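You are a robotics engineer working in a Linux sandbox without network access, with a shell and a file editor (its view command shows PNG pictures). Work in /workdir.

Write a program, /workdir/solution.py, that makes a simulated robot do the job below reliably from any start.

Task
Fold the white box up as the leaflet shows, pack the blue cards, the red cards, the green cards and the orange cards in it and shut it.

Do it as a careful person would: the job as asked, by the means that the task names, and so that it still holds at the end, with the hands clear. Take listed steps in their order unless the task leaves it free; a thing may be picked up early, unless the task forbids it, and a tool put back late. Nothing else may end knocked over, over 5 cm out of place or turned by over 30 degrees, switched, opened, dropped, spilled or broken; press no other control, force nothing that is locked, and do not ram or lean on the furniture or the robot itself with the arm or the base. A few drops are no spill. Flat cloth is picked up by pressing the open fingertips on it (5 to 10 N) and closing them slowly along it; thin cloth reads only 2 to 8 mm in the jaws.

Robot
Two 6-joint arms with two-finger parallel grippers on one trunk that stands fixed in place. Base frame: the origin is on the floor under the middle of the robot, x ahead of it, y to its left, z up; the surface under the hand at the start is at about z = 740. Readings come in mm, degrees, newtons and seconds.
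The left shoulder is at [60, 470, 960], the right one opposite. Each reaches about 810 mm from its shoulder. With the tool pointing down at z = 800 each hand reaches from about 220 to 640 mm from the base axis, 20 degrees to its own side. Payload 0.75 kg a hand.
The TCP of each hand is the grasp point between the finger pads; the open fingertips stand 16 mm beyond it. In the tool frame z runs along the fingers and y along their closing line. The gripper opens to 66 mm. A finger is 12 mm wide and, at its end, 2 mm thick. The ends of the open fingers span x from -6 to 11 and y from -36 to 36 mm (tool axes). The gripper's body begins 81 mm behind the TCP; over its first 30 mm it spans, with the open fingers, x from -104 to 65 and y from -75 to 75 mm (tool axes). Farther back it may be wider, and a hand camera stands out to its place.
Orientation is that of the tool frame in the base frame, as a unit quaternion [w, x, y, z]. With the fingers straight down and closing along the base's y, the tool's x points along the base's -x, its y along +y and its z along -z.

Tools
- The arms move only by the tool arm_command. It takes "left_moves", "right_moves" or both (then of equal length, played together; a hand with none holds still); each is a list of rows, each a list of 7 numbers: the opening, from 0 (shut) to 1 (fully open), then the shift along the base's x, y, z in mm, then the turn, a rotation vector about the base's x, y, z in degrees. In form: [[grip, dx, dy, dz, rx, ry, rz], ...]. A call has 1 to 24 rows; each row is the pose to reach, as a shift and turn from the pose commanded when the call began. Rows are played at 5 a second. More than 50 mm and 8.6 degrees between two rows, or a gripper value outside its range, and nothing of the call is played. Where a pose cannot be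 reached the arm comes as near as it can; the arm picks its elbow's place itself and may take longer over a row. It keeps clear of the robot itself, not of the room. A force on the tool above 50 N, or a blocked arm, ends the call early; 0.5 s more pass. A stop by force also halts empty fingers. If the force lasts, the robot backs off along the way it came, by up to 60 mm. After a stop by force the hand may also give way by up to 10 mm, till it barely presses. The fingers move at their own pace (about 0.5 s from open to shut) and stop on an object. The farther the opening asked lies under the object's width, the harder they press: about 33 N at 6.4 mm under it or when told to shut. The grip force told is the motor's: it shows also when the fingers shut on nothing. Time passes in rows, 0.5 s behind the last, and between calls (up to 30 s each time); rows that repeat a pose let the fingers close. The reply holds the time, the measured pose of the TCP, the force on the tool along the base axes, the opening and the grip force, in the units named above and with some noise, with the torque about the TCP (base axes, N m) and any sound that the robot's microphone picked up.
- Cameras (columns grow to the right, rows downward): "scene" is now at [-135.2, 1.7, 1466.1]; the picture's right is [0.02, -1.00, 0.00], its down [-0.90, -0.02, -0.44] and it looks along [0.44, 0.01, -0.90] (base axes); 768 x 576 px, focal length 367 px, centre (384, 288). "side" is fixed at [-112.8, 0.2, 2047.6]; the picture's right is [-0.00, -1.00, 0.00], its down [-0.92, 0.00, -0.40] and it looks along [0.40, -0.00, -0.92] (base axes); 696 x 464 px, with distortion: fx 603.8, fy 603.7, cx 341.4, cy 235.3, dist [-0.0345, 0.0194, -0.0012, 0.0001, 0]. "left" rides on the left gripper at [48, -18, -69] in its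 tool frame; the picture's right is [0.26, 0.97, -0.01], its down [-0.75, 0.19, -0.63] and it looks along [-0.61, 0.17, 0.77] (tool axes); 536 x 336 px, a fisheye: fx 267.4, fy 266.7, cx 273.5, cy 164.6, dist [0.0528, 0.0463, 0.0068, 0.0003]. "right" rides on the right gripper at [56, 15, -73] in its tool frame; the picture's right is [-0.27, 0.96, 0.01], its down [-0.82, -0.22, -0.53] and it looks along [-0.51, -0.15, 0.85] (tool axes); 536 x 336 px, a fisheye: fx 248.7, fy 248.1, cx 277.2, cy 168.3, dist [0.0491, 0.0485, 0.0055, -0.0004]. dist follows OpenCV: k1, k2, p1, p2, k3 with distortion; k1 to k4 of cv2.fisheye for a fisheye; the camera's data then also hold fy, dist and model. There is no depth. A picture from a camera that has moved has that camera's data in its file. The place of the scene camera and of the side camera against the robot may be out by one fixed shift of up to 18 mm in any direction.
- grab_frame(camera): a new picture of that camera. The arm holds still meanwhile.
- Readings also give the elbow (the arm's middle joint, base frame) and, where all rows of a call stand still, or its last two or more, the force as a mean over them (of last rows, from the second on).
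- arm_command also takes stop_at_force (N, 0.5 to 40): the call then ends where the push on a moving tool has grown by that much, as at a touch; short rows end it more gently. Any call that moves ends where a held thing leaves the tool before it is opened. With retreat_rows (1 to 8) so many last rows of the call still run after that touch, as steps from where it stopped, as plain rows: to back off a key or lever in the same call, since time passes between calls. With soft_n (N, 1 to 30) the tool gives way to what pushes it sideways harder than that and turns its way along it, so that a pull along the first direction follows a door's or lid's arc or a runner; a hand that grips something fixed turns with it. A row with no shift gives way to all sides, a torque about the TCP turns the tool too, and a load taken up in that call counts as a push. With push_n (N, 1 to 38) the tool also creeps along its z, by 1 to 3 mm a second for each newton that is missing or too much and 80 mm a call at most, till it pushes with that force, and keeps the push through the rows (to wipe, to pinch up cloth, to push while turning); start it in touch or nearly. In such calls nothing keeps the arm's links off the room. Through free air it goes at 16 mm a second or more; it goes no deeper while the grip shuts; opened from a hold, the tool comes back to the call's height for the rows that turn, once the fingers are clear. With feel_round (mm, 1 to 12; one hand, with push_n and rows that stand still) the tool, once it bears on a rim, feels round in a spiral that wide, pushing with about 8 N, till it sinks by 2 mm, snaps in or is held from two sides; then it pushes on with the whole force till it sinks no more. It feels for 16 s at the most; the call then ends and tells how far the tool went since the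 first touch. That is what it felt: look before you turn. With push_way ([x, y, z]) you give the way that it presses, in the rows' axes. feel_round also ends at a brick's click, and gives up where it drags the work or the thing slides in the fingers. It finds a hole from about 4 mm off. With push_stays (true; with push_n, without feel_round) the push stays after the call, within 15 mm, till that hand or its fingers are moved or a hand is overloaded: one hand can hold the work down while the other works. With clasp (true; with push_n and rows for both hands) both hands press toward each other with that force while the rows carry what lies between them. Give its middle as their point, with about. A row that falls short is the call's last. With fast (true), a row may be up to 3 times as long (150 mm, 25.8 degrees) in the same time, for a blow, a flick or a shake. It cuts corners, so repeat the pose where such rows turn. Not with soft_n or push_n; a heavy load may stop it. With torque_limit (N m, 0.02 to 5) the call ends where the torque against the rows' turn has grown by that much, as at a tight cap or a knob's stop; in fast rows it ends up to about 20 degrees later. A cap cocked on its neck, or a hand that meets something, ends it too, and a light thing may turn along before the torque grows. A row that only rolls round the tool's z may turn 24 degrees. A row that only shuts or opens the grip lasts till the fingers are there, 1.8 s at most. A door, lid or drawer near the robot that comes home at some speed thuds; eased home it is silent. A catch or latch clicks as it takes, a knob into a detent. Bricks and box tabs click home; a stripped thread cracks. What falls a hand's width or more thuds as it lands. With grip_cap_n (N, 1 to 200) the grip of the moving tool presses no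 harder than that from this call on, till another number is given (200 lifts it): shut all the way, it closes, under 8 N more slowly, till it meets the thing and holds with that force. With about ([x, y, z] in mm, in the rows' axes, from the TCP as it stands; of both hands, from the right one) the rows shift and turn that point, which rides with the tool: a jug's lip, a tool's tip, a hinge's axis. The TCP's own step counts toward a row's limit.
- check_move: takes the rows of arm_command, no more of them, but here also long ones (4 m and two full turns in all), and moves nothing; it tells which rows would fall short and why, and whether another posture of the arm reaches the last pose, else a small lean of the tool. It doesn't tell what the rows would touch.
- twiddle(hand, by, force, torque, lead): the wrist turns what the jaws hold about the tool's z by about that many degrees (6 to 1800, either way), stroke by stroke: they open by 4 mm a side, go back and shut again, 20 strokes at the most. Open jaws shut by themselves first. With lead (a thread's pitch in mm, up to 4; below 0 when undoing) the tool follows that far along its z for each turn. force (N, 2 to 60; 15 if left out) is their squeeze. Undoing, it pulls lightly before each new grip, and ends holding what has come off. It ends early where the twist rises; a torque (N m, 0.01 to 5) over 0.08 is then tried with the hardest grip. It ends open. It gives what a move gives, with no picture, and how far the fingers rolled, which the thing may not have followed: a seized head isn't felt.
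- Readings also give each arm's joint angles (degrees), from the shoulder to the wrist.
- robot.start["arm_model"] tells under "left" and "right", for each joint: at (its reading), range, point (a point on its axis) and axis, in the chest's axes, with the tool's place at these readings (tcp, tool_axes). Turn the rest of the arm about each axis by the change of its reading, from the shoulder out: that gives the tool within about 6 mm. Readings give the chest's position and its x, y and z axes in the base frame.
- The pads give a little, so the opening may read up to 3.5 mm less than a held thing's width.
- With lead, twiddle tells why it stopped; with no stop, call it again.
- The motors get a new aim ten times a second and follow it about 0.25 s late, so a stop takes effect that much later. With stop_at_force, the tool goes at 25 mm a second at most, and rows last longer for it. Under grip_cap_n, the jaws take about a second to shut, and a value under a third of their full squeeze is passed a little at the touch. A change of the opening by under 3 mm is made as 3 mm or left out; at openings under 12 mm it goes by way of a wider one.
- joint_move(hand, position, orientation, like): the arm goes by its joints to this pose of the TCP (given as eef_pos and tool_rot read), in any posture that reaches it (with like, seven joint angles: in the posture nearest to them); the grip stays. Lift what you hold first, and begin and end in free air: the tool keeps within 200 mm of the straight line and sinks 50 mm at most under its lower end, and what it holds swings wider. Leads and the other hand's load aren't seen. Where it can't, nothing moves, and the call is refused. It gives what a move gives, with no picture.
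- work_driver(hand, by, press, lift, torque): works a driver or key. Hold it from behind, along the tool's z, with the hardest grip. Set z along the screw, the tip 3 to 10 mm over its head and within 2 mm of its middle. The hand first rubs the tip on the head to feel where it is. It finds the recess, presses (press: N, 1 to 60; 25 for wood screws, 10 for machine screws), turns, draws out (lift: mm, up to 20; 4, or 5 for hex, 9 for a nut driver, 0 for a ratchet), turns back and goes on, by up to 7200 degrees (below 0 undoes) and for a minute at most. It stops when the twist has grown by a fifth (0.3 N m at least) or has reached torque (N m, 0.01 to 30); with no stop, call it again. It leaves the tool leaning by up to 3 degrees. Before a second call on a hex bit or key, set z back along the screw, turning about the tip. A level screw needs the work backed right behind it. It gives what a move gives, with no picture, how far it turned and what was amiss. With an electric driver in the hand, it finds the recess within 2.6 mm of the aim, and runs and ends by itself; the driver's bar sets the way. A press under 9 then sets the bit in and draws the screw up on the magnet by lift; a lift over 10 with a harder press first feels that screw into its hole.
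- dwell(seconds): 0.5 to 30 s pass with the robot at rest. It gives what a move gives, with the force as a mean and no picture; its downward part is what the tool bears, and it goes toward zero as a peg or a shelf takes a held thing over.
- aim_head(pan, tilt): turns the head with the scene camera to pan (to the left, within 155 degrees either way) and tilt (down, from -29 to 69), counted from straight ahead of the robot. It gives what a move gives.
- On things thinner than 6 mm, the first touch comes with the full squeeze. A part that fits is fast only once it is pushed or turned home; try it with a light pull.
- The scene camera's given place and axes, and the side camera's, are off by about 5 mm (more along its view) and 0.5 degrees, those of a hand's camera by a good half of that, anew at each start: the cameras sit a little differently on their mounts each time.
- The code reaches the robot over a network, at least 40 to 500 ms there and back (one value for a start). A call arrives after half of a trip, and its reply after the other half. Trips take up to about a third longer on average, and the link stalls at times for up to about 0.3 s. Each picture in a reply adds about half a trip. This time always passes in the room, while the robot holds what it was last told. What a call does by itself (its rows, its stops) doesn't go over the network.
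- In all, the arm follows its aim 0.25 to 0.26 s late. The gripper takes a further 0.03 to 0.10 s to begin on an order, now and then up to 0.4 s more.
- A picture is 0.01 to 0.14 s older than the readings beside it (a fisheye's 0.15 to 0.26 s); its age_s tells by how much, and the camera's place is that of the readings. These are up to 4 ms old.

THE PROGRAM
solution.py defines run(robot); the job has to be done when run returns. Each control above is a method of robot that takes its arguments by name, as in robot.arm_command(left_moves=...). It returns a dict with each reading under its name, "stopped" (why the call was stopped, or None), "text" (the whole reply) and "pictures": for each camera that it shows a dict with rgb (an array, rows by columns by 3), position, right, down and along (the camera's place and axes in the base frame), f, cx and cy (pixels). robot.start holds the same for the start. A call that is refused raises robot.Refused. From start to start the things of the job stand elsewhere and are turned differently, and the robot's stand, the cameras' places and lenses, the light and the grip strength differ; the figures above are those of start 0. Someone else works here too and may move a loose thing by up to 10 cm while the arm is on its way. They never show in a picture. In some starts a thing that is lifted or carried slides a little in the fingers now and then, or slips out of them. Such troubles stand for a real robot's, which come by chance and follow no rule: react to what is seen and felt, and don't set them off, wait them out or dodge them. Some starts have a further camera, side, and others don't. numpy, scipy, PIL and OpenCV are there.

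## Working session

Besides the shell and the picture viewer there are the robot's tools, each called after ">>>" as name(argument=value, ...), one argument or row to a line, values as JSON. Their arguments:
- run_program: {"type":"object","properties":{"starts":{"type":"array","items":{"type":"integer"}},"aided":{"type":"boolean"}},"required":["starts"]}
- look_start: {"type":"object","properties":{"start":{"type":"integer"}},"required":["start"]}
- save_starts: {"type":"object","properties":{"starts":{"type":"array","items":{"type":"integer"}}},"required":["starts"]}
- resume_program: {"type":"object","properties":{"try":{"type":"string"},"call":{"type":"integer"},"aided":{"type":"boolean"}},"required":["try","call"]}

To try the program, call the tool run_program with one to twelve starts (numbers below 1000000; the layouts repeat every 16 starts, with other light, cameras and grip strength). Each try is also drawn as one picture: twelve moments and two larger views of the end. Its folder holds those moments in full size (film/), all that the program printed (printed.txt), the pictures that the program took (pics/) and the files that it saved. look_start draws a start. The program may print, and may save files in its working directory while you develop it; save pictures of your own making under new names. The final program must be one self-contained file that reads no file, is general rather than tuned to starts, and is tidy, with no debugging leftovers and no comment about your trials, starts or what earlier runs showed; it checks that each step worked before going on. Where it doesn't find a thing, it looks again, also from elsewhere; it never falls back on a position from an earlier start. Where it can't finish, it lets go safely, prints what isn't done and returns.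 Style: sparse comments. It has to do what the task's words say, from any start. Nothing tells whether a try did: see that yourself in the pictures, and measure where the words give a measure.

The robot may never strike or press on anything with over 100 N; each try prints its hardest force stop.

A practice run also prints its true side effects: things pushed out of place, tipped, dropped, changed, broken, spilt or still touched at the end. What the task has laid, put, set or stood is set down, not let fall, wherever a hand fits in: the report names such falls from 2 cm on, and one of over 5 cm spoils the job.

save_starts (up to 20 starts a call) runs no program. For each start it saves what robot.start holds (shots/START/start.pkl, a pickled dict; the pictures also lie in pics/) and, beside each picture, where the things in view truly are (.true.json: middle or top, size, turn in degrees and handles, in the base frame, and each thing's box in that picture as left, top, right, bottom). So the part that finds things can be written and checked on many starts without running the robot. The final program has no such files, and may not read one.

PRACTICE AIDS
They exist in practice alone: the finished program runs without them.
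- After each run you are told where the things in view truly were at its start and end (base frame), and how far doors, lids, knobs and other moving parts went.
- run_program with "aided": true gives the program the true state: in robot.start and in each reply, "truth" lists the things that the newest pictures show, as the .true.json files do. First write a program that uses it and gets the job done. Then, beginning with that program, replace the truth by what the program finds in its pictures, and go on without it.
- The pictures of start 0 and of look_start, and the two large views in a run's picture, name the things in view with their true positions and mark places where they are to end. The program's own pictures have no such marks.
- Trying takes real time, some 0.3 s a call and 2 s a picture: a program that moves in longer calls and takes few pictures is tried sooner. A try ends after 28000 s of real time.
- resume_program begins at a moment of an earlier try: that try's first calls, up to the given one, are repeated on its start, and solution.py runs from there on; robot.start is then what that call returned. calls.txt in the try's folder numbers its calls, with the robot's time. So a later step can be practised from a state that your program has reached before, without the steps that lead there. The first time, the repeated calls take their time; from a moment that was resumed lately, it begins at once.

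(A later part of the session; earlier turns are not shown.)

```bash
cd /workdir && cat src/a_core.py src/c_rig.py
```

```text
"""Fold the white mailer box, pack the four card packs in it and shut it.

Lengths are in mm, angles in degrees, forces in N.  The box frame has u away
from the robot, v toward the lid and z up from the table; it is mirrored where
the lid lies to the right, so that one set of moves serves both ways round.
"""
import re

import cv2
import numpy as np
from scipy.optimize import least_squares
from scipy.spatial.transform import Rotation

HANDS = ('left', 'right')
UP = np.array([0.0, 0.0, 1.0])
TABLE_Z = 740.0
OPEN = 66.0
TIP = np.array([3.2, 0.0, 16.0])
WRIST = np.array([0.0, 0.0, -200.0])
inv = np.linalg.inv
norm = np.linalg.norm


class Trouble(Exception):
    """An attempt that went wrong."""


class Unfinished(Exception):
    """A step that could not be done."""


def expect(condition, complaint):
    if not condition:
        raise Trouble(complaint)


# ---------------------------------------------------------------- geometry

def sin(a):
    return np.sin(np.radians(a))


def cos(a):
    return np.cos(np.radians(a))


def heading(v):
    return np.degrees(np.arctan2(v[1], v[0]))


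def wrap(a, period=360):
    return (a + period / 2) % period - period / 2


def unit(v):
    v = np.asarray(v, float)
    return v / (norm(v, axis=-1, keepdims=True) + 1e-12)


def rot(vector):
    return Rotation.from_rotvec(vector, degrees=True).as_matrix()


def turn_of(matrix):
    return Rotation.from_matrix(matrix).as_rotvec(degrees=True)


def frame(position=(0, 0, 0), axes=np.eye(3)):
    out = np.eye(4)
    out[:3, :3] = axes
    out[:3, 3] = position
    return out


def squared_up(columns):
    u, _, v = np.linalg.svd(np.array(columns, float).T)
    return u @ v


def apply(pose, points):
    return np.asarray(points, float) @ pose[:3, :3].T + pose[:3, 3]


def nudge(twist, pivot):
    axes = rot(twist[3:])
    return frame(twist[:3] + pivot - axes @ pivot, axes)


def difference(a, b):
    return np.r_[a[:3, 3] - b[:3, 3], turn_of(a[:3, :3] @ b[:3, :3].T)]


def attitude(lean_u, lean_v, spin):
    """Tool axes for a hand leaning that way; at spin 0 its camera is on the -u side."""
    z = -unit([sin(lean_u) / cos(lean_u), sin(lean_v) / cos(lean_v), 1])
    y = unit(np.cross(z, [-cos(spin), -sin(spin), 0]))
    return np.array([np.cross(y, z), y, z]).T


def read_pose(reply, hand):
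    w, x, y, z = reply[hand + '_tool_rot']
    return frame(reply[hand + '_eef_pos'], Rotation.from_quat([x, y, z, w]).as_matrix())


class Aim:
    """A tool pose with an opening, and the force and upright torque that the tips exert there."""

    def __init__(self, pose, gap, force=(0, 0, 0), twist=0):
        self.pose, self.gap, self.force, self.twist = pose, gap, np.array(force, float), twist

    @classmethod
    def at(cls, where, point, stance, gap, finger=0, force=(0, 0, 0)):
        """Puts a fingertip (finger: its side on the tool's y) on a point of a frame."""
        axes = attitude(*stance)
        tip = TIP + [0, finger * gap / 2, 0]
        local = frame(point - axes @ tip + UP * 5 * abs(axes[2, 0]), axes)
        mirror = np.diag([1, np.sign(np.linalg.det(where)), 1, 1])
        return cls(where @ local @ mirror, gap, where[:3, :3] @ force)

    def moved(self, shift=(0, 0, 0), gap=None, force=(0, 0, 0)):
        return Aim(frame(shift) @ self.pose, self.gap if gap is None else gap, force)

    def numbers(self):
        """Place, tilt from straight down and spin about the tool's own axis."""
        z = self.pose[:3, 2]
        tilt = unit(np.cross(z, UP)) * np.degrees(np.arctan2(norm(z[:2]), -z[2]))
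        return np.r_[self.pose[:3, 3], tilt[:2], heading(-rot(-tilt) @ self.pose[:3, 0])]

    def toward(self, other, t):
        a, b = (np.r_[aim.numbers(), aim.gap, aim.force, aim.twist] for aim in (self, other))
        n = a + (b - a) * t
        return Aim(frame(n[:3], rot([*n[3:5], 0]) @ attitude(0, 0, n[5])), n[6], n[7:10], n[10])


# -------------------------------------------------------------------- arms

class Arm:
    """Kinematics of one arm, with its sag, friction and softness."""

    JOINTS = [0, 1, 3, 4, 5, 6]
    FRICTION = np.array([0.25, 0.75, 0.43, 0.17, 0.17, 0.33])
    SOFTNESS = np.degrees(1e-3) / np.array([95.0, 265.0, 220.0, 60.0, 75.0, 20.0])

    def __init__(self, start, hand):
        model = start['arm_model'][hand]
        chest = np.array(start['chest position'])
        self.hand = hand
        self.side = 1 if hand == 'left' else -1
        self.home = np.array(model['at'])[self.JOINTS]
        self.points = np.array(model['point'])[self.JOINTS] + chest
        self.axes = unit(np.array(model['axis'])[self.JOINTS])
        self.limits = np.array(model['range'])[self.JOINTS]
        self.tool = frame(model['tcp'] + chest, squared_up(model['tool_axes']))
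        self.offset = np.zeros(6)
        self.mount = np.eye(4)
        self.trim = np.zeros(6)
        self.sense = np.zeros(6)
        self.read(start)
        self.q = self.measured
        self.aim = Aim(self.forward(self.q), self.gap)
        self.command = self.forward(self.q - 0.72 * self.sag(*self.chain(self.q)[:2]))

    def chain(self, q):
        """Tool pose, Jacobian and the joints' places."""
        turns = rot(self.axes * (q - self.home)[:, None])
        axes, points = np.empty((6, 3)), np.empty((6, 3))
        turned, shift = np.eye(3), np.zeros(3)
        for j in range(6):
            axes[j], points[j] = turned @ self.axes[j], turned @ self.points[j] + shift
            turned = turned @ turns[j]
            shift = points[j] - turned @ self.points[j]
        pose = frame(shift, turned) @ self.tool
        return pose, np.vstack([np.cross(axes, pose[:3, 3] - points).T, axes.T]), points

    def forward(self, q):
        return self.chain(q)[0]

    def inverse(self, pose, q):
        for _ in range(40):
            now, jacobian, _ = self.chain(q)
            error = difference(pose, now)
            if abs(error).max() < 0.01:
                return q
            error[3:] = np.radians(error[3:])
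            step = np.degrees(np.linalg.solve(jacobian, error))
            q = q + step * min(1, 20 / abs(step).max())
        return None

    @staticmethod
    def sag(pose, jacobian):
        hand = -np.cross(jacobian[3:].T, pose[:3, 2])[:, 2]
        wrist = (-jacobian[2] - 200 * hand) / 300
        return np.array([0, 0.9 * wrist[1] - 0.3 * wrist[2] + 0.25 * hand[1],
                         0.7 * wrist[2], 0.55 * hand[3], 0.5 * hand[4], 0])

    def read(self, reply):
        self.reading = read_pose(reply, self.hand)
        self.angles = list(reply[self.hand + '_joint angles'])
        rough = np.array(self.angles)[self.JOINTS]
        finer = self.inverse(self.reading, rough)
        self.measured = rough if finer is None else finer
        self.gap = reply[self.hand + '_finger_gap']

    @property
    def pose(self):
        return self.forward(self.measured + self.offset)

    def span(self, pose):
        return apply(pose, WRIST) - self.points[1]

    def eased(self, pose):
        """The pose, leaned a little toward the shoulder where the arm would be stretched out."""
        axis = np.cross(pose[:3, :3] @ (TIP - WRIST), unit(self.span(pose)))
        lean = np.clip(np.degrees((norm(self.span(pose)) - 573) / norm(axis)), 0, 8)
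        return nudge(np.r_[0, 0, 0, unit(axis) * lean], apply(pose, TIP)) @ pose

    def strain(self, aim):
        """Zero for an easy pose; grows toward the ends of the reach and of the joints."""
        reach = norm(self.span(aim.pose))
        q = self.inverse(aim.pose, self.home) if reach < 590 else None
        if q is None:
            return 1000.0
        room = min(np.delete(q - self.limits[:, 0], 2).min(), (self.limits[:, 1] - q).min())
        return 3 * (max(0, reach - 560) + max(0, 25 - room) + max(0, 30 - q[4]))

    def rows(self, aims, step):
        """The way through these aims, cut into short rows."""
        rows, last = [], self.aim
        for aim in aims:
            change = aim.numbers() - last.numbers()
            count = 1 + int(max(norm(change[:3]) / step, norm(change[3:]) / 6.5,
                                norm(aim.force - last.force) / 8))
            rows += [last.toward(aim, (k + 1) / count) for k in range(count)]
            last = aim
        return rows

    def order(self, aim):
        """The pose to command next so that the tool truly follows the aim."""
        q = self.inverse(self.eased(aim.pose), self.q)
        expect(q is not None, f'a place is out of reach of the {self.hand} arm')
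        self.sense = np.clip(self.sense + (q - self.q) / 0.2, -1, 1)
        self.q, self.aim = q, aim
        pose, jacobian, _ = self.chain(q)
        load = np.r_[aim.force, np.cross(pose[:3, :3] @ TIP, aim.force) + aim.twist * UP]
        return self.forward(q - self.offset - self.sag(pose, jacobian) + self.trim
                            + self.FRICTION * self.sense + self.SOFTNESS * (load @ jacobian))


# --------------------------------------------------------------- the robot

class Rig:
    """Moves both arms and takes pictures, in one calibrated frame."""

    def __init__(self, robot):
        self.robot = robot
        self.arms = {hand: Arm(robot.start, hand) for hand in HANDS}
        self.head_error = np.eye(4)
        self.clicks = 0

    def take(self, reply):
        self.clicks += reply['text'].count('click')
        for arm in self.arms.values():
            arm.read(reply)
        return reply

    def move(self, paths, step=25.0, rest=0, **options):
        """Plays lists of aims for one arm or both."""
        rows = {arm: arm.rows(aims, step) for arm, aims in paths.items()}
        length = max(map(len, rows.values())) + rest
        rows = {arm: aims + aims[-1:] * (length - len(aims)) for arm, aims in rows.items()}
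        done = 0
        while done < length:
            stop = self.play({arm: aims[done:done + 24] for arm, aims in rows.items()}, options)
            if not stop:
                done += 24
                continue
            row = re.search(r'row (\d+)', stop)
            done = min(length, done + (max(1, int(row[1])) if row else 1))
            aims = {arm: rows[arm][done - 1] if arm in rows else arm.aim
                    for arm in self.arms.values()}
            self.regain()
            expect('left the tool' in stop, stop)
            self.move({arm: [aim] for arm, aim in aims.items()}, step)

    def play(self, rows, options):
        """One call; returns why it ended early, if it did."""
        moves = {}
        poses = {arm: [arm.order(aim) for aim in aims] for arm, aims in rows.items()}
        for arm, aims in rows.items():
            moves[arm.hand + '_moves'] = [
                [float(np.clip(aim.gap / OPEN, 0, 1)), *difference(pose, arm.command).tolist()]
                for aim, pose in zip(aims, poses[arm])]
        try:
            reply = self.take(self.robot.arm_command(**moves, **options))
        except self.robot.Refused as refusal:
            return f'refused: {refusal}'
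        for arm in rows:
            arm.command = poses[arm][-1]
        short = re.search(r'.*out of reach.*', reply['text'])
        return reply['stopped'] or short and short[0]

    def regain(self):
        """After a stop, gives both arms a known command again, where they stand."""
        for arm in self.arms.values():
            arm.q = arm.measured + arm.offset
            arm.command = arm.order(Aim(arm.pose, arm.aim.gap))
            x, y, z, w = Rotation.from_matrix(arm.command[:3, :3]).as_quat().tolist()
            try:
                self.take(self.robot.joint_move(
                    hand=arm.hand, position=arm.command[:3, 3].tolist(),
                    orientation=[w, x, y, z], like=arm.angles))
            except self.robot.Refused:
                arm.command = arm.reading

    def settle(self, arm, tolerance=1.0):
        """In free air, trims the command till the tool is on its aim."""
        for _ in range(3):
            if norm(difference(arm.pose, arm.aim.pose)[:3]) < tolerance:
                return
            error = arm.q - arm.measured - arm.offset
            arm.trim = np.clip(arm.trim + 0.7 * error, -1.5, 1.5)
            arm.sense = np.clip(arm.sense + error / 0.15, -1, 1)
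            self.move({arm: [arm.aim]})

    def picture(self, camera):
        return View(self.robot.grab_frame(camera=camera)['pictures'][camera])

    def view(self, camera):
        view = self.picture(camera)
        if camera in HANDS:
            arm = self.arms[camera]
            view.pose = arm.pose @ arm.mount @ inv(arm.reading) @ view.pose
            view.pivot, view.doubt = arm.pose[:3, 3], (1.5, 0.4)
        else:
            view.pose = self.head_error @ view.pose
        return view
```

```bash
cd /workdir && cat src/d_job.py
```

```text
# --------------------------------------------------------- the work bench

class Bench:
    """Keeps track of the box and the packs, and moves the hands about them."""

    def __init__(self, robot):
        self.rig = Rig(robot)
        self.box = self.lid_arm = self.front_arm = self.table_edge = None
        self.packs, self.packed = {}, {}

    def move(self, paths, step=25, rest=0, **options):
        self.rig.move(paths, step, rest, **options)

    def aim(self, *args, **options):
        return Aim.at(self.box.pose, *args, **options)

    def spot(self, name, angle, out, along=0, depth=-BOARD / 2, **others):
        """In the box frame: a point of a panel, the panel's outward direction and its normal."""
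        pose = Box(np.eye(4), self.box.angles).bent({**others, name: angle}).frames()[name]
        point, outward, axis = crease(name)
        return (apply(pose, point + out * outward + along * abs(axis) + depth * UP),
                pose[:3, :3] @ outward, pose[:3, 2])

    def tip(self, arm, finger=0):
        side = finger * np.sign(np.linalg.det(self.box.pose))
        return apply(inv(self.box.pose) @ arm.pose, TIP + [0, side * arm.gap / 2, 0])

    def raised(self, aim, height):
        return aim.moved(UP * max(0, self.box.pose[2, 3] + height + TIP[2] - aim.pose[2, 3]))

    def rise(self, arm, height=85):
        return [arm.aim.moved(), self.raised(arm.aim, height)]

    def way(self, arm, aim, height=85):
        return [*self.rise(arm, height), self.raised(aim, height), aim]

    def push(self, arm, force):
        return arm.aim.moved(force=self.box.pose[:3, :3] @ force)

    def work_against(self, holder, arm, aims, step, rest=0):
        """Moves one hand while the holding hand counters its sideways push on the box."""
        def counter(aim):
            force = -1.3 * aim.force * [1, 1, 0]
            twist = np.cross(apply(aim.pose, TIP) - apply(pose, TIP), force)[2]
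            return Aim(pose, holder.aim.gap, force + holder.aim.force * UP, twist)

        pose, rows = holder.aim.pose, arm.rows(aims, step)
        self.move({arm: rows, holder: [*map(counter, rows)]}, rest=rest)

    def park(self, *arms):
        self.move({arm: [Aim.at(np.eye(4), (250, 400 * arm.side, 960), (0, 0, 0), OPEN)]
                   for arm in arms or self.rig.arms.values()}, step=30)

    def post(self, arm, out=1):
        """Where a hand waits at its end of the box, looking along it."""
        s = 1 if arm is self.lid_arm else -1
        return self.aim((0, 87 + 213 * s + (60 * s - 20) * out, 160), (0, 0, -90 * s), OPEN)

    def withdraw(self, *arms, height=100):
        for arm in arms:
            if norm(difference(self.post(arm).pose, arm.aim.pose)) > 20:
                self.move({arm: [*self.rise(arm, height), self.post(arm)]}, step=30)

    def let_go(self):
        arms = self.rig.arms.values()
        self.move({arm: [arm.aim.moved(gap=min(OPEN, arm.gap + 20) if arm.gap > 1 else 0)]
                   for arm in arms}, rest=3)
        if self.box:
            self.move({arm: self.rise(arm, 130) for arm in arms}, step=15)

    def survey(self):
        self.park()
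        for pan in (0, 25, -25):
            self.rig.take(self.rig.robot.aim_head(pan=pan, tilt=52))
            self.box = find_blank(self.rig.view('scene'))
            if self.box:
                break
        if pan:
            self.rig.take(self.rig.robot.aim_head(pan=0, tilt=52))
        expect(self.box, 'the flat box is nowhere to be seen')
        order = HANDS if np.linalg.det(self.box.pose) > 0 else HANDS[::-1]
        self.lid_arm, self.front_arm = (self.rig.arms[hand] for hand in order)
        DBG('survey', self.box.pose[:3, 3], heading(self.box.pose[:, 0]), TRUTH())

    def calibrate(self):
        """Uses the flat blank as a target to bring the arms and the cameras into one frame."""
        self.survey()
        sights = self.sight(self.front_arm, -1, -70) + self.sight(self.lid_arm, 1, 170)
        view = self.rig.view('scene')
        expect(agreement(view, self.box).mean() > 0.2, 'the box was moved')
        told = inv(self.rig.head_error) @ view.pose
        view.pivot, view.doubt = self.box.pose[:3, 3], (20, 0.6)
        Fit([view], self.box, [1e-3] * 6)
        pose = self.adjust(sights)
        self.rig.head_error = pose @ inv(self.box.pose) @ view.pose @ inv(told)
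        self.box, view.pose = Box(pose), self.rig.head_error @ told
        self.table_edge = table_front(view, pose[2, 3])
        KEEP('cal', view=view, box=self.box)
        DBG('table', np.array(self.table_edge) * [100, 1], pose[:3, 3], ERR(self))

    def sight(self, arm, s, v):
        """In several postures: the arm's joint readings, and its tool as seen against the blank."""
        stops = [((-30, v, 110), (-15, 15 * s, 0)),
                 ((60, v, 70), (-15, 30 * s, 45 * s)),
                 ((50, v + 30 * s, 60), (-5, 35 * s, 90 * s)),
                 ((-90, v, 70), (-10, 20 * s, 90 * s)),
                 ((-70, v + 50 * s, 60), (0, 5 * s, 0)),
                 ((-20, v - 30 * s, 90), (-25, 20 * s, -45 * s)),
                 ((-30, v + 30 * s, 80), (-10, 10 * s, -90 * s))]
        x, y, z = apply(self.box.pose, (0, v, 0))
        mirror = self.lid_arm.side
        over = frame((np.clip(x, 380, 430), y - mirror * v, z), np.diag([1, mirror, 1]))
        error, sights = np.eye(4), []
        for k, (point, stance) in enumerate(stops):
            aim = Aim.at(over, point, stance, OPEN)
            if k and arm.strain(aim) > 45:
                continue
            self.move({arm: [aim]}, step=30, rest=2)
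            view = self.rig.picture(arm.hand)
            if k == 0:
                arm.mount = frame(finger_shift(view, arm.reading))
            camera = arm.mount @ inv(arm.reading) @ view.pose
            view.pose = error @ arm.pose @ camera
            view.pivot, view.doubt = arm.pose[:3, 3], (12, 3)
            fit = Fit([view], self.box, [1e-3] * 6, reaches=(40, 30, 16, 8, 5, 3))
            KEEP('sight', view=view, box=self.box, counts=fit.counts, total=fit.total, spread=fit.spread, agree=agreement(view, self.box).mean())
            if fit.counts[0] > 60 and fit.spread[6:9].max() < 1:
                seen = view.pose @ inv(camera)
                error = frame(difference(seen, arm.pose)[:3])
                sights.append((arm, arm.measured, inv(self.box.pose) @ seen))
        self.park(arm)
        DBG('sights', arm.hand, len(sights), arm.mount[:3, 3])
        expect(len(sights) >= 3, f'the {arm.hand} camera did not find the box')
        return sights

    def adjust(self, sights):
        """Finds the joints' offsets that suit the sights; returns the blank's true pose."""
        centre = self.box.pose[:3, 3]
        prior = np.array([20, 20, 20, 0.3, 0.3, 2] + [0.6, 0.8, 0.8, 2, 2, 2, 0.35, 0.35, 0.35] * 2)
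        level = np.r_[0, 0, 0, np.degrees(np.cross(self.box.pose[:3, 2], UP)), np.zeros(18)]

        def misfits(x):
            pose, rows = nudge(x[:6], centre) @ self.box.pose, []
            for arm, q, seen in sights:
                own = x[6:].reshape(2, 9)[HANDS.index(arm.hand)]
                tool = arm.forward(q + own[:6]) @ frame(axes=rot(own[6:]))
                rows.append(difference(pose @ seen, tool) / [1.3, 1.3, 1.3, 0.3, 0.3, 0.3])
            return np.r_[np.ravel(rows), (x - level) / prior]

        x = least_squares(misfits, level, loss='soft_l1', f_scale=2, x_scale=prior).x
        DBG('adjust', x, misfits(x)[:-24].reshape(-1, 6).std(0))
        for arm, own in zip(self.rig.arms.values(), x[6:].reshape(2, 9)):
            arm.q = arm.q - arm.offset + own[:6]
            arm.offset, arm.mount = own[:6], frame(axes=rot(own[6:])) @ arm.mount
            arm.aim = Aim(arm.forward(arm.q), arm.aim.gap)
        return nudge(x[:6], centre) @ self.box.pose

    def locate(self, shapes=()):
        """Finds the box again in the head camera's picture; returns that picture."""
        def fitted(box):
            return Fit([view], box, (10, 10, 0.01, 0.01, 0.01, 3)).box

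        view = self.rig.view('scene')
        box = fitted(self.box)
        if agreement(view, box).mean() < 0.3 or norm(difference(box.pose, self.box.pose)) > 10:
            for guess in map(self.box.bent, ({}, *shapes[::1 + len(shapes) // 9])):
                box = max(box, fitted(guess), fitted(search(view, guess, range(-45, 46, 3))),
                          key=lambda b: agreement(view, b).sum())
        self.box = box
        return view

    def confirm(self):
        """With a hand about to touch the box: is it still where it was?"""
        known = self.box
        view = self.locate()
        change = difference(self.box.pose, known.pose)
        KEEP('confirm', view=view, box=self.box, known=known)
        expect(norm(change[:2]) < 7 and abs(change[5]) < 3, 'the box was moved')
        self.box = known

    def look(self, *choices):
        """Measures the box and its creases; each choice lists the shapes that a part may have."""
        arms = self.front_arm, self.lid_arm
        self.withdraw(*arms)
        views = [self.locate(*choices[:1])]
        self.move({arm: [self.post(arm, 0)] for arm in arms}, step=30, rest=2)
        views += map(self.rig.view, HANDS)
        self.move({arm: [self.post(arm)] for arm in arms}, step=30)
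        KEEP('look', views=views, box=self.box, choices=choices)
        doubt = (3, 3, 0.01, 0.01, 0.01, 1)
        self.box = Fit(views, self.box, doubt, reaches=(5, 3, 2)).box
        for shapes in choices:
            self.box = max(map(self.box.bent, shapes), key=lambda box: sum(
                (agreement(view, box) + 0.4).sum() for view in views))
            hinges = {name: 4 for name in shapes[0] if name != 'top'}
            self.box = Fit(views, self.box, doubt, hinges, (5, 3, 2)).box
        DBG('look', [int(100 * agreement(view, self.box).mean()) for view in views], ERR(self))
        expect(agreement(views[0], self.box).mean() > 0.1, 'the box does not look as it should')

    def hold(self, arm, point, stance, gap=0, force=28, height=BOARD):
        """Pins the box to the table; fingertips set apart also keep it from turning."""
        self.move({arm: self.way(arm, self.aim((*point, 75), stance, gap), 100)}, step=30)
        self.confirm()
        down = self.aim((*point, height), stance, gap)
        self.move({arm: [down.moved(UP * 12), down.moved(UP * 5), down,
                         down.moved(force=-force * UP)]}, step=18)

    def slide_box(self, x, y, spare=0):
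        """Brings the box, square to the robot, to a place where both arms can work on it."""
        for slack in (1, 1.3, 1.7, 2.2):
            pose = self.box.pose
            step = np.r_[x, y * self.lid_arm.side, 0, 0, 0, 0] - np.r_[
                pose[:2, 3], 0, 0, 0, heading(pose[:, 0])]
            if max(-step[0] / 6, step[0] / 9, abs(step[1]) / 12, abs(step[5]) / 4.5) < slack:
                return
            goal = nudge(step, pose[:3, 3]) @ pose
            if norm(step[:2]) > 25 or spare:
                self.clear_way(goal, spare)
            if self.box.angles['front'] > 80:
                self.slide_by_wall(self.front_arm, (-30, -78.2, 22), (-15, 0, 0), goal)
            elif self.box.angles['near side'] > 50:
                self.slide_by_wall(self.lid_arm, (-108.5, 15, 16), (0, 22, 90), goal, splay=10)
            else:
                self.slide_by_ends(goal)
            self.box, spare = Box(goal, self.box.angles), 0
            self.look()
        raise Trouble('the box did not slide')

    def slide_by_ends(self, goal):
        """Takes the flat blank along between two fingertips that press on its ends."""
        def ends(arm, s):
            choices = [[Aim.at(pose, (0, 70.7 + 253.8 * s, 0), (-lean, 12 * s, 0), 64, s)
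                        for pose in (self.box.pose, goal)] for lean in (0, 8, 16, 24)]
            return min(choices, key=lambda aims: sum(map(arm.strain, aims)))

        hovers, slides = {}, {}
        for arm, s in (self.lid_arm, 1), (self.front_arm, -1):
            (a, b), out = ends(arm, s), s * self.box.pose[:3, 1]
            hovers[arm] = self.way(arm, a.moved(8 * out + 60 * UP), 110)
            slides[arm] = [a.moved(8 * out + 8 * UP), a.moved(7 * out, force=-4 * UP),
                           a.moved(force=-4 * UP), a.moved(force=-4 * UP - 4 * out),
                           a.moved(force=-4 * UP - 8 * out), a.moved(force=-8 * out),
                           *(a.toward(b, t).moved(7 * UP, force=-8 * out)
                             for t in np.linspace(0, 1, 14)),
                           b.moved(force=-8 * out), b.moved(force=-4 * out), b.moved(8 * out)]
        self.move(hovers, step=30)
        self.confirm()
        self.move(slides, step=15)
        self.move({arm: self.rise(arm, 110) for arm in slides})

    def slide_by_wall(self, arm, point, stance, goal, splay=0):
        def straddle(pose):
            return Aim.at(pose, np.subtract(point, (splay, 0, 0)), stance, 40 + splay)

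        self.move({arm: self.way(arm, self.raised(straddle(self.box.pose), 72), 100)}, step=30)
        self.confirm()
        self.move({arm: [straddle(self.box.pose)]}, step=15)
        self.move({arm: [Aim.at(self.box.pose, point, stance, 0)]}, step=4, rest=2)
        expect(0.7 < arm.gap < 13, 'the wall is not between the fingers')
        self.move({arm: [Aim.at(goal, point, stance, 0)]}, step=12)
        self.move({arm: [straddle(goal)]}, step=4, rest=2)
        self.move({arm: self.rise(arm)})

    # ------------------------------------------------------------- packs

    def find_packs(self):
        wanted = [colour for colour in HUES if colour not in self.packed]
        self.packs = {}
        self.park()
        for pan in (0, 30, -30):
            if pan:
                self.rig.take(self.rig.robot.aim_head(pan=pan, tilt=52))
            view = self.rig.view('scene') if pan else self.locate()
            taken = [pack.place for pack in (*self.packed.values(), *self.packs.values())]
            self.packs.update(spot_packs(view, self.box, wanted, taken))
            KEEP('packs', view=view, box=self.box, packs=self.packs, taken=taken, wanted=wanted)
            wanted = [colour for colour in wanted if colour not in self.packs]
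            if not wanted:
                break
        if pan:
            self.rig.take(self.rig.robot.aim_head(pan=0, tilt=52))
        DBG('packs', *[PERR(self, c, p) for c, p in self.packs.items()], *wanted)

    def clear_way(self, goal, spare):
        """Sets aside the packs that lie where the box is to go."""
        known = self.box.pose
        self.find_packs()
        expect(norm(difference(self.box.pose, known)) < 8, 'the box was moved')
        shape = np.vstack(Box(np.eye(4), self.box.angles).corners())
        if self.box.angles['near side'] <= 50:
            shape = np.vstack([shape, (0, -197, 0), (0, 338, 0)])
        ground = np.vstack([apply(pose, shape)
                            for pose in (known, goal, goal @ frame((0, spare, 0)))])
        for colour in sorted(self.packs, key=lambda c: -abs(self.packs[c].place[1])):
            if overlap(self.packs[colour].footprint(20 if spare else 8), ground):
                self.carry_pack(colour, self.free_place(colour, ground), 30)
                self.park()

    def free_place(self, colour, ground):
        pack = self.packs[colour]
        arm = self.arm_for(pack)
        others = [ground] + [p.footprint() for c, p in self.packs.items() if c != colour]
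        places = [(x, y * arm.side, self.box.pose[2, 3])
                  for x in range(290, 581, 10) for y in range(250, 441, 10)
                  if x > np.polyval(self.table_edge, y * arm.side) + 55]
        for place in sorted(places, key=lambda p: norm(p - pack.place)):
            room = Pack(frame(place), pack.scale).footprint(27)
            if not any(overlap(room, other) for other in others):
                return frame(place)
        raise Trouble(f'there is no room to set the {colour} cards aside')

    def arm_for(self, pack):
        return self.rig.arms['left' if pack.place[1] > 0 else 'right']

    @staticmethod
    def on_pack(pose, lean, gap=OPEN, height=0):
        return Aim.at(pose, (-7 * sin(lean), 0, 5 + height), (lean, 0, 0), gap)

    def plan_grasp(self, arm, start, end):
        """The easiest way to take a pack by its long sides: (cost, start, end, lean)."""
        def ways(pose):
            both = (pose, pose @ frame(axes=rot(UP * 180)))
            return [p for p in both if abs(heading(p[:, 0])) < 150]

        return min(((abs(lean) + sum(arm.strain(self.on_pack(p, lean)) for p in (a, b)), a, b, lean)
                    for a in ways(start) for b in ways(end) for lean in range(-20, 36, 5)),
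                   key=lambda plan: plan[0])

    def inspect(self, arm, colour):
        """Measures a pack with the camera of the hand that hovers over it."""
        view, pack = self.rig.view(arm.hand), self.packs[colour]
        KEEP('inspect', view=view, pack=pack, colour=colour, box=self.box)
        yaw = heading(pack.pose[:, 0])
        pack = fit_pack(view, pack.place, yaw + np.arange(-90, 90, 5), 24, 2, (0.93, 1, 1.07), 0.01)
        score = pack.score
        pack = fit_pack(view, pack.place, heading(pack.pose[:, 0]) + np.arange(-4, 5), 5, 1)
        DBG('inspect', round(score * 100), PERR(self, colour, pack))
        expect(score > 1.15, f'the {colour} cards were moved')
        change = difference(pack.pose, self.packs[colour].pose)
        self.packs[colour] = pack
        return norm(change[:2]) < 12 and abs(change[5]) < 15

    def draw_near(self, arm, colour):
        """Draws a far pack toward the shoulder with a fingertip."""
        pack = self.packs[colour]
        home = heading(arm.points[1] - pack.place)
        others = [np.vstack(self.box.corners())] + [
            p.footprint() for c, p in self.packs.items() if c != colour]

        def blocked(shift):
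            swept = np.vstack([pack.footprint(), pack.footprint(18) + shift])
            return any(overlap(swept, other) for other in others)

        def touch(place):
            lean = np.interp(norm((arm.points[1] - place)[:2]), (540, 720), (0, 47))
            return Aim.at(frame(place), UP * pack.size[2],
                          (lean * cos(home), lean * sin(home), wrap(home + 180)), 0)

        shift = min((rot(UP * (home + turn)) @ [length, 0, 0]
                     for length in (80, 50) for turn in (0, 25, -25, 50, -50)), key=blocked)
        hover = touch(pack.place).moved(UP * 45, gap=OPEN)
        self.move({arm: self.way(arm, hover, 110)}, step=30, rest=2)
        self.inspect(arm, colour)
        pack = self.packs[colour]
        a, b = touch(pack.place), touch(pack.place + shift)
        self.move({arm: [a.moved(UP * 20), a.moved(UP * 6), a, a.moved(force=-7 * UP),
                         b.moved(force=2 * unit(shift) - 7 * UP), b, b.moved(UP * 40)]}, step=8)
        self.packs[colour] = Pack(frame(shift) @ pack.pose, pack.scale)

    def take_pack(self, arm, colour, goal):
        for _ in range(6):
            cost, start, end, lean = self.plan_grasp(arm, self.packs[colour].pose, goal)
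            DBG('grasp', colour, cost, heading(start[:, 0]), heading(end[:, 0]), lean)
            if max(arm.strain(self.on_pack(pose, lean)) for pose in (start, end)) > 50:
                self.draw_near(arm, colour)
                continue
            hover = self.on_pack(start @ frame((-25 - lean, 0, 0)), lean, height=55)
            self.move({arm: self.way(arm, hover, 70)}, step=30, rest=2)
            if self.inspect(arm, colour):
                break
        else:
            raise Trouble(f'the {colour} cards are out of reach')
        pack = self.packs[colour]
        turn = wrap(heading(pack.pose[:, 0]) - heading(start[:, 0]), 180)
        grasp = self.on_pack(frame(pack.place, start[:3, :3] @ rot(UP * turn)), lean)
        self.move({arm: [grasp.moved(UP * 45), grasp.moved(UP * 22)]}, step=12)
        self.rig.settle(arm)
        self.move({arm: [grasp]}, step=6)
        SHOW(self, 'down', arm)
        expect(arm.pose[2, 3] < grasp.pose[2, 3] + 7, f'a finger landed on the {colour} cards')
        self.move({arm: [grasp.moved(gap=0)]}, rest=3)
        SHOW(self, 'shut', arm)
        expect(44 < arm.gap < 64, f'the {colour} cards are not between the fingers')
        return end, lean

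    def carry_pack(self, colour, goal, height):
        """Takes a pack and sets it down at a goal, coming to it at that height over the table."""
        def check():
            expect(arm.gap > width - 4, f'the {colour} cards slipped out of the fingers')

        arm = self.arm_for(self.packs[colour])
        end, lean = self.take_pack(arm, colour, goal)
        width, down = arm.gap, self.on_pack(end, lean, 0)
        start, over = self.raised(arm.aim, height + 5), self.raised(down, height + 5)
        self.move({arm: [start]}, step=12)
        check()
        step = (over.numbers() - start.numbers()) * [1, 1, 1, 0, 0, 1]
        self.move({arm: [Aim(nudge(step * t, start.pose[:3, 3]) @ start.pose, 0)
                         for t in np.linspace(0.2, 1, 5)]}, step=20)
        check()
        self.rig.settle(arm)
        self.move({arm: [down, down.moved(force=-3 * UP)]}, step=8)
        SHOW(self, 'set', arm)
        check()
        self.move({arm: [down.moved(gap=min(OPEN, width + 8))]}, rest=3)
        self.move({arm: self.rise(arm)}, step=15)
        arm.trim = np.zeros(6)
        self.packs[colour] = Pack(end, (width + 1.2) / PACK[1])
```

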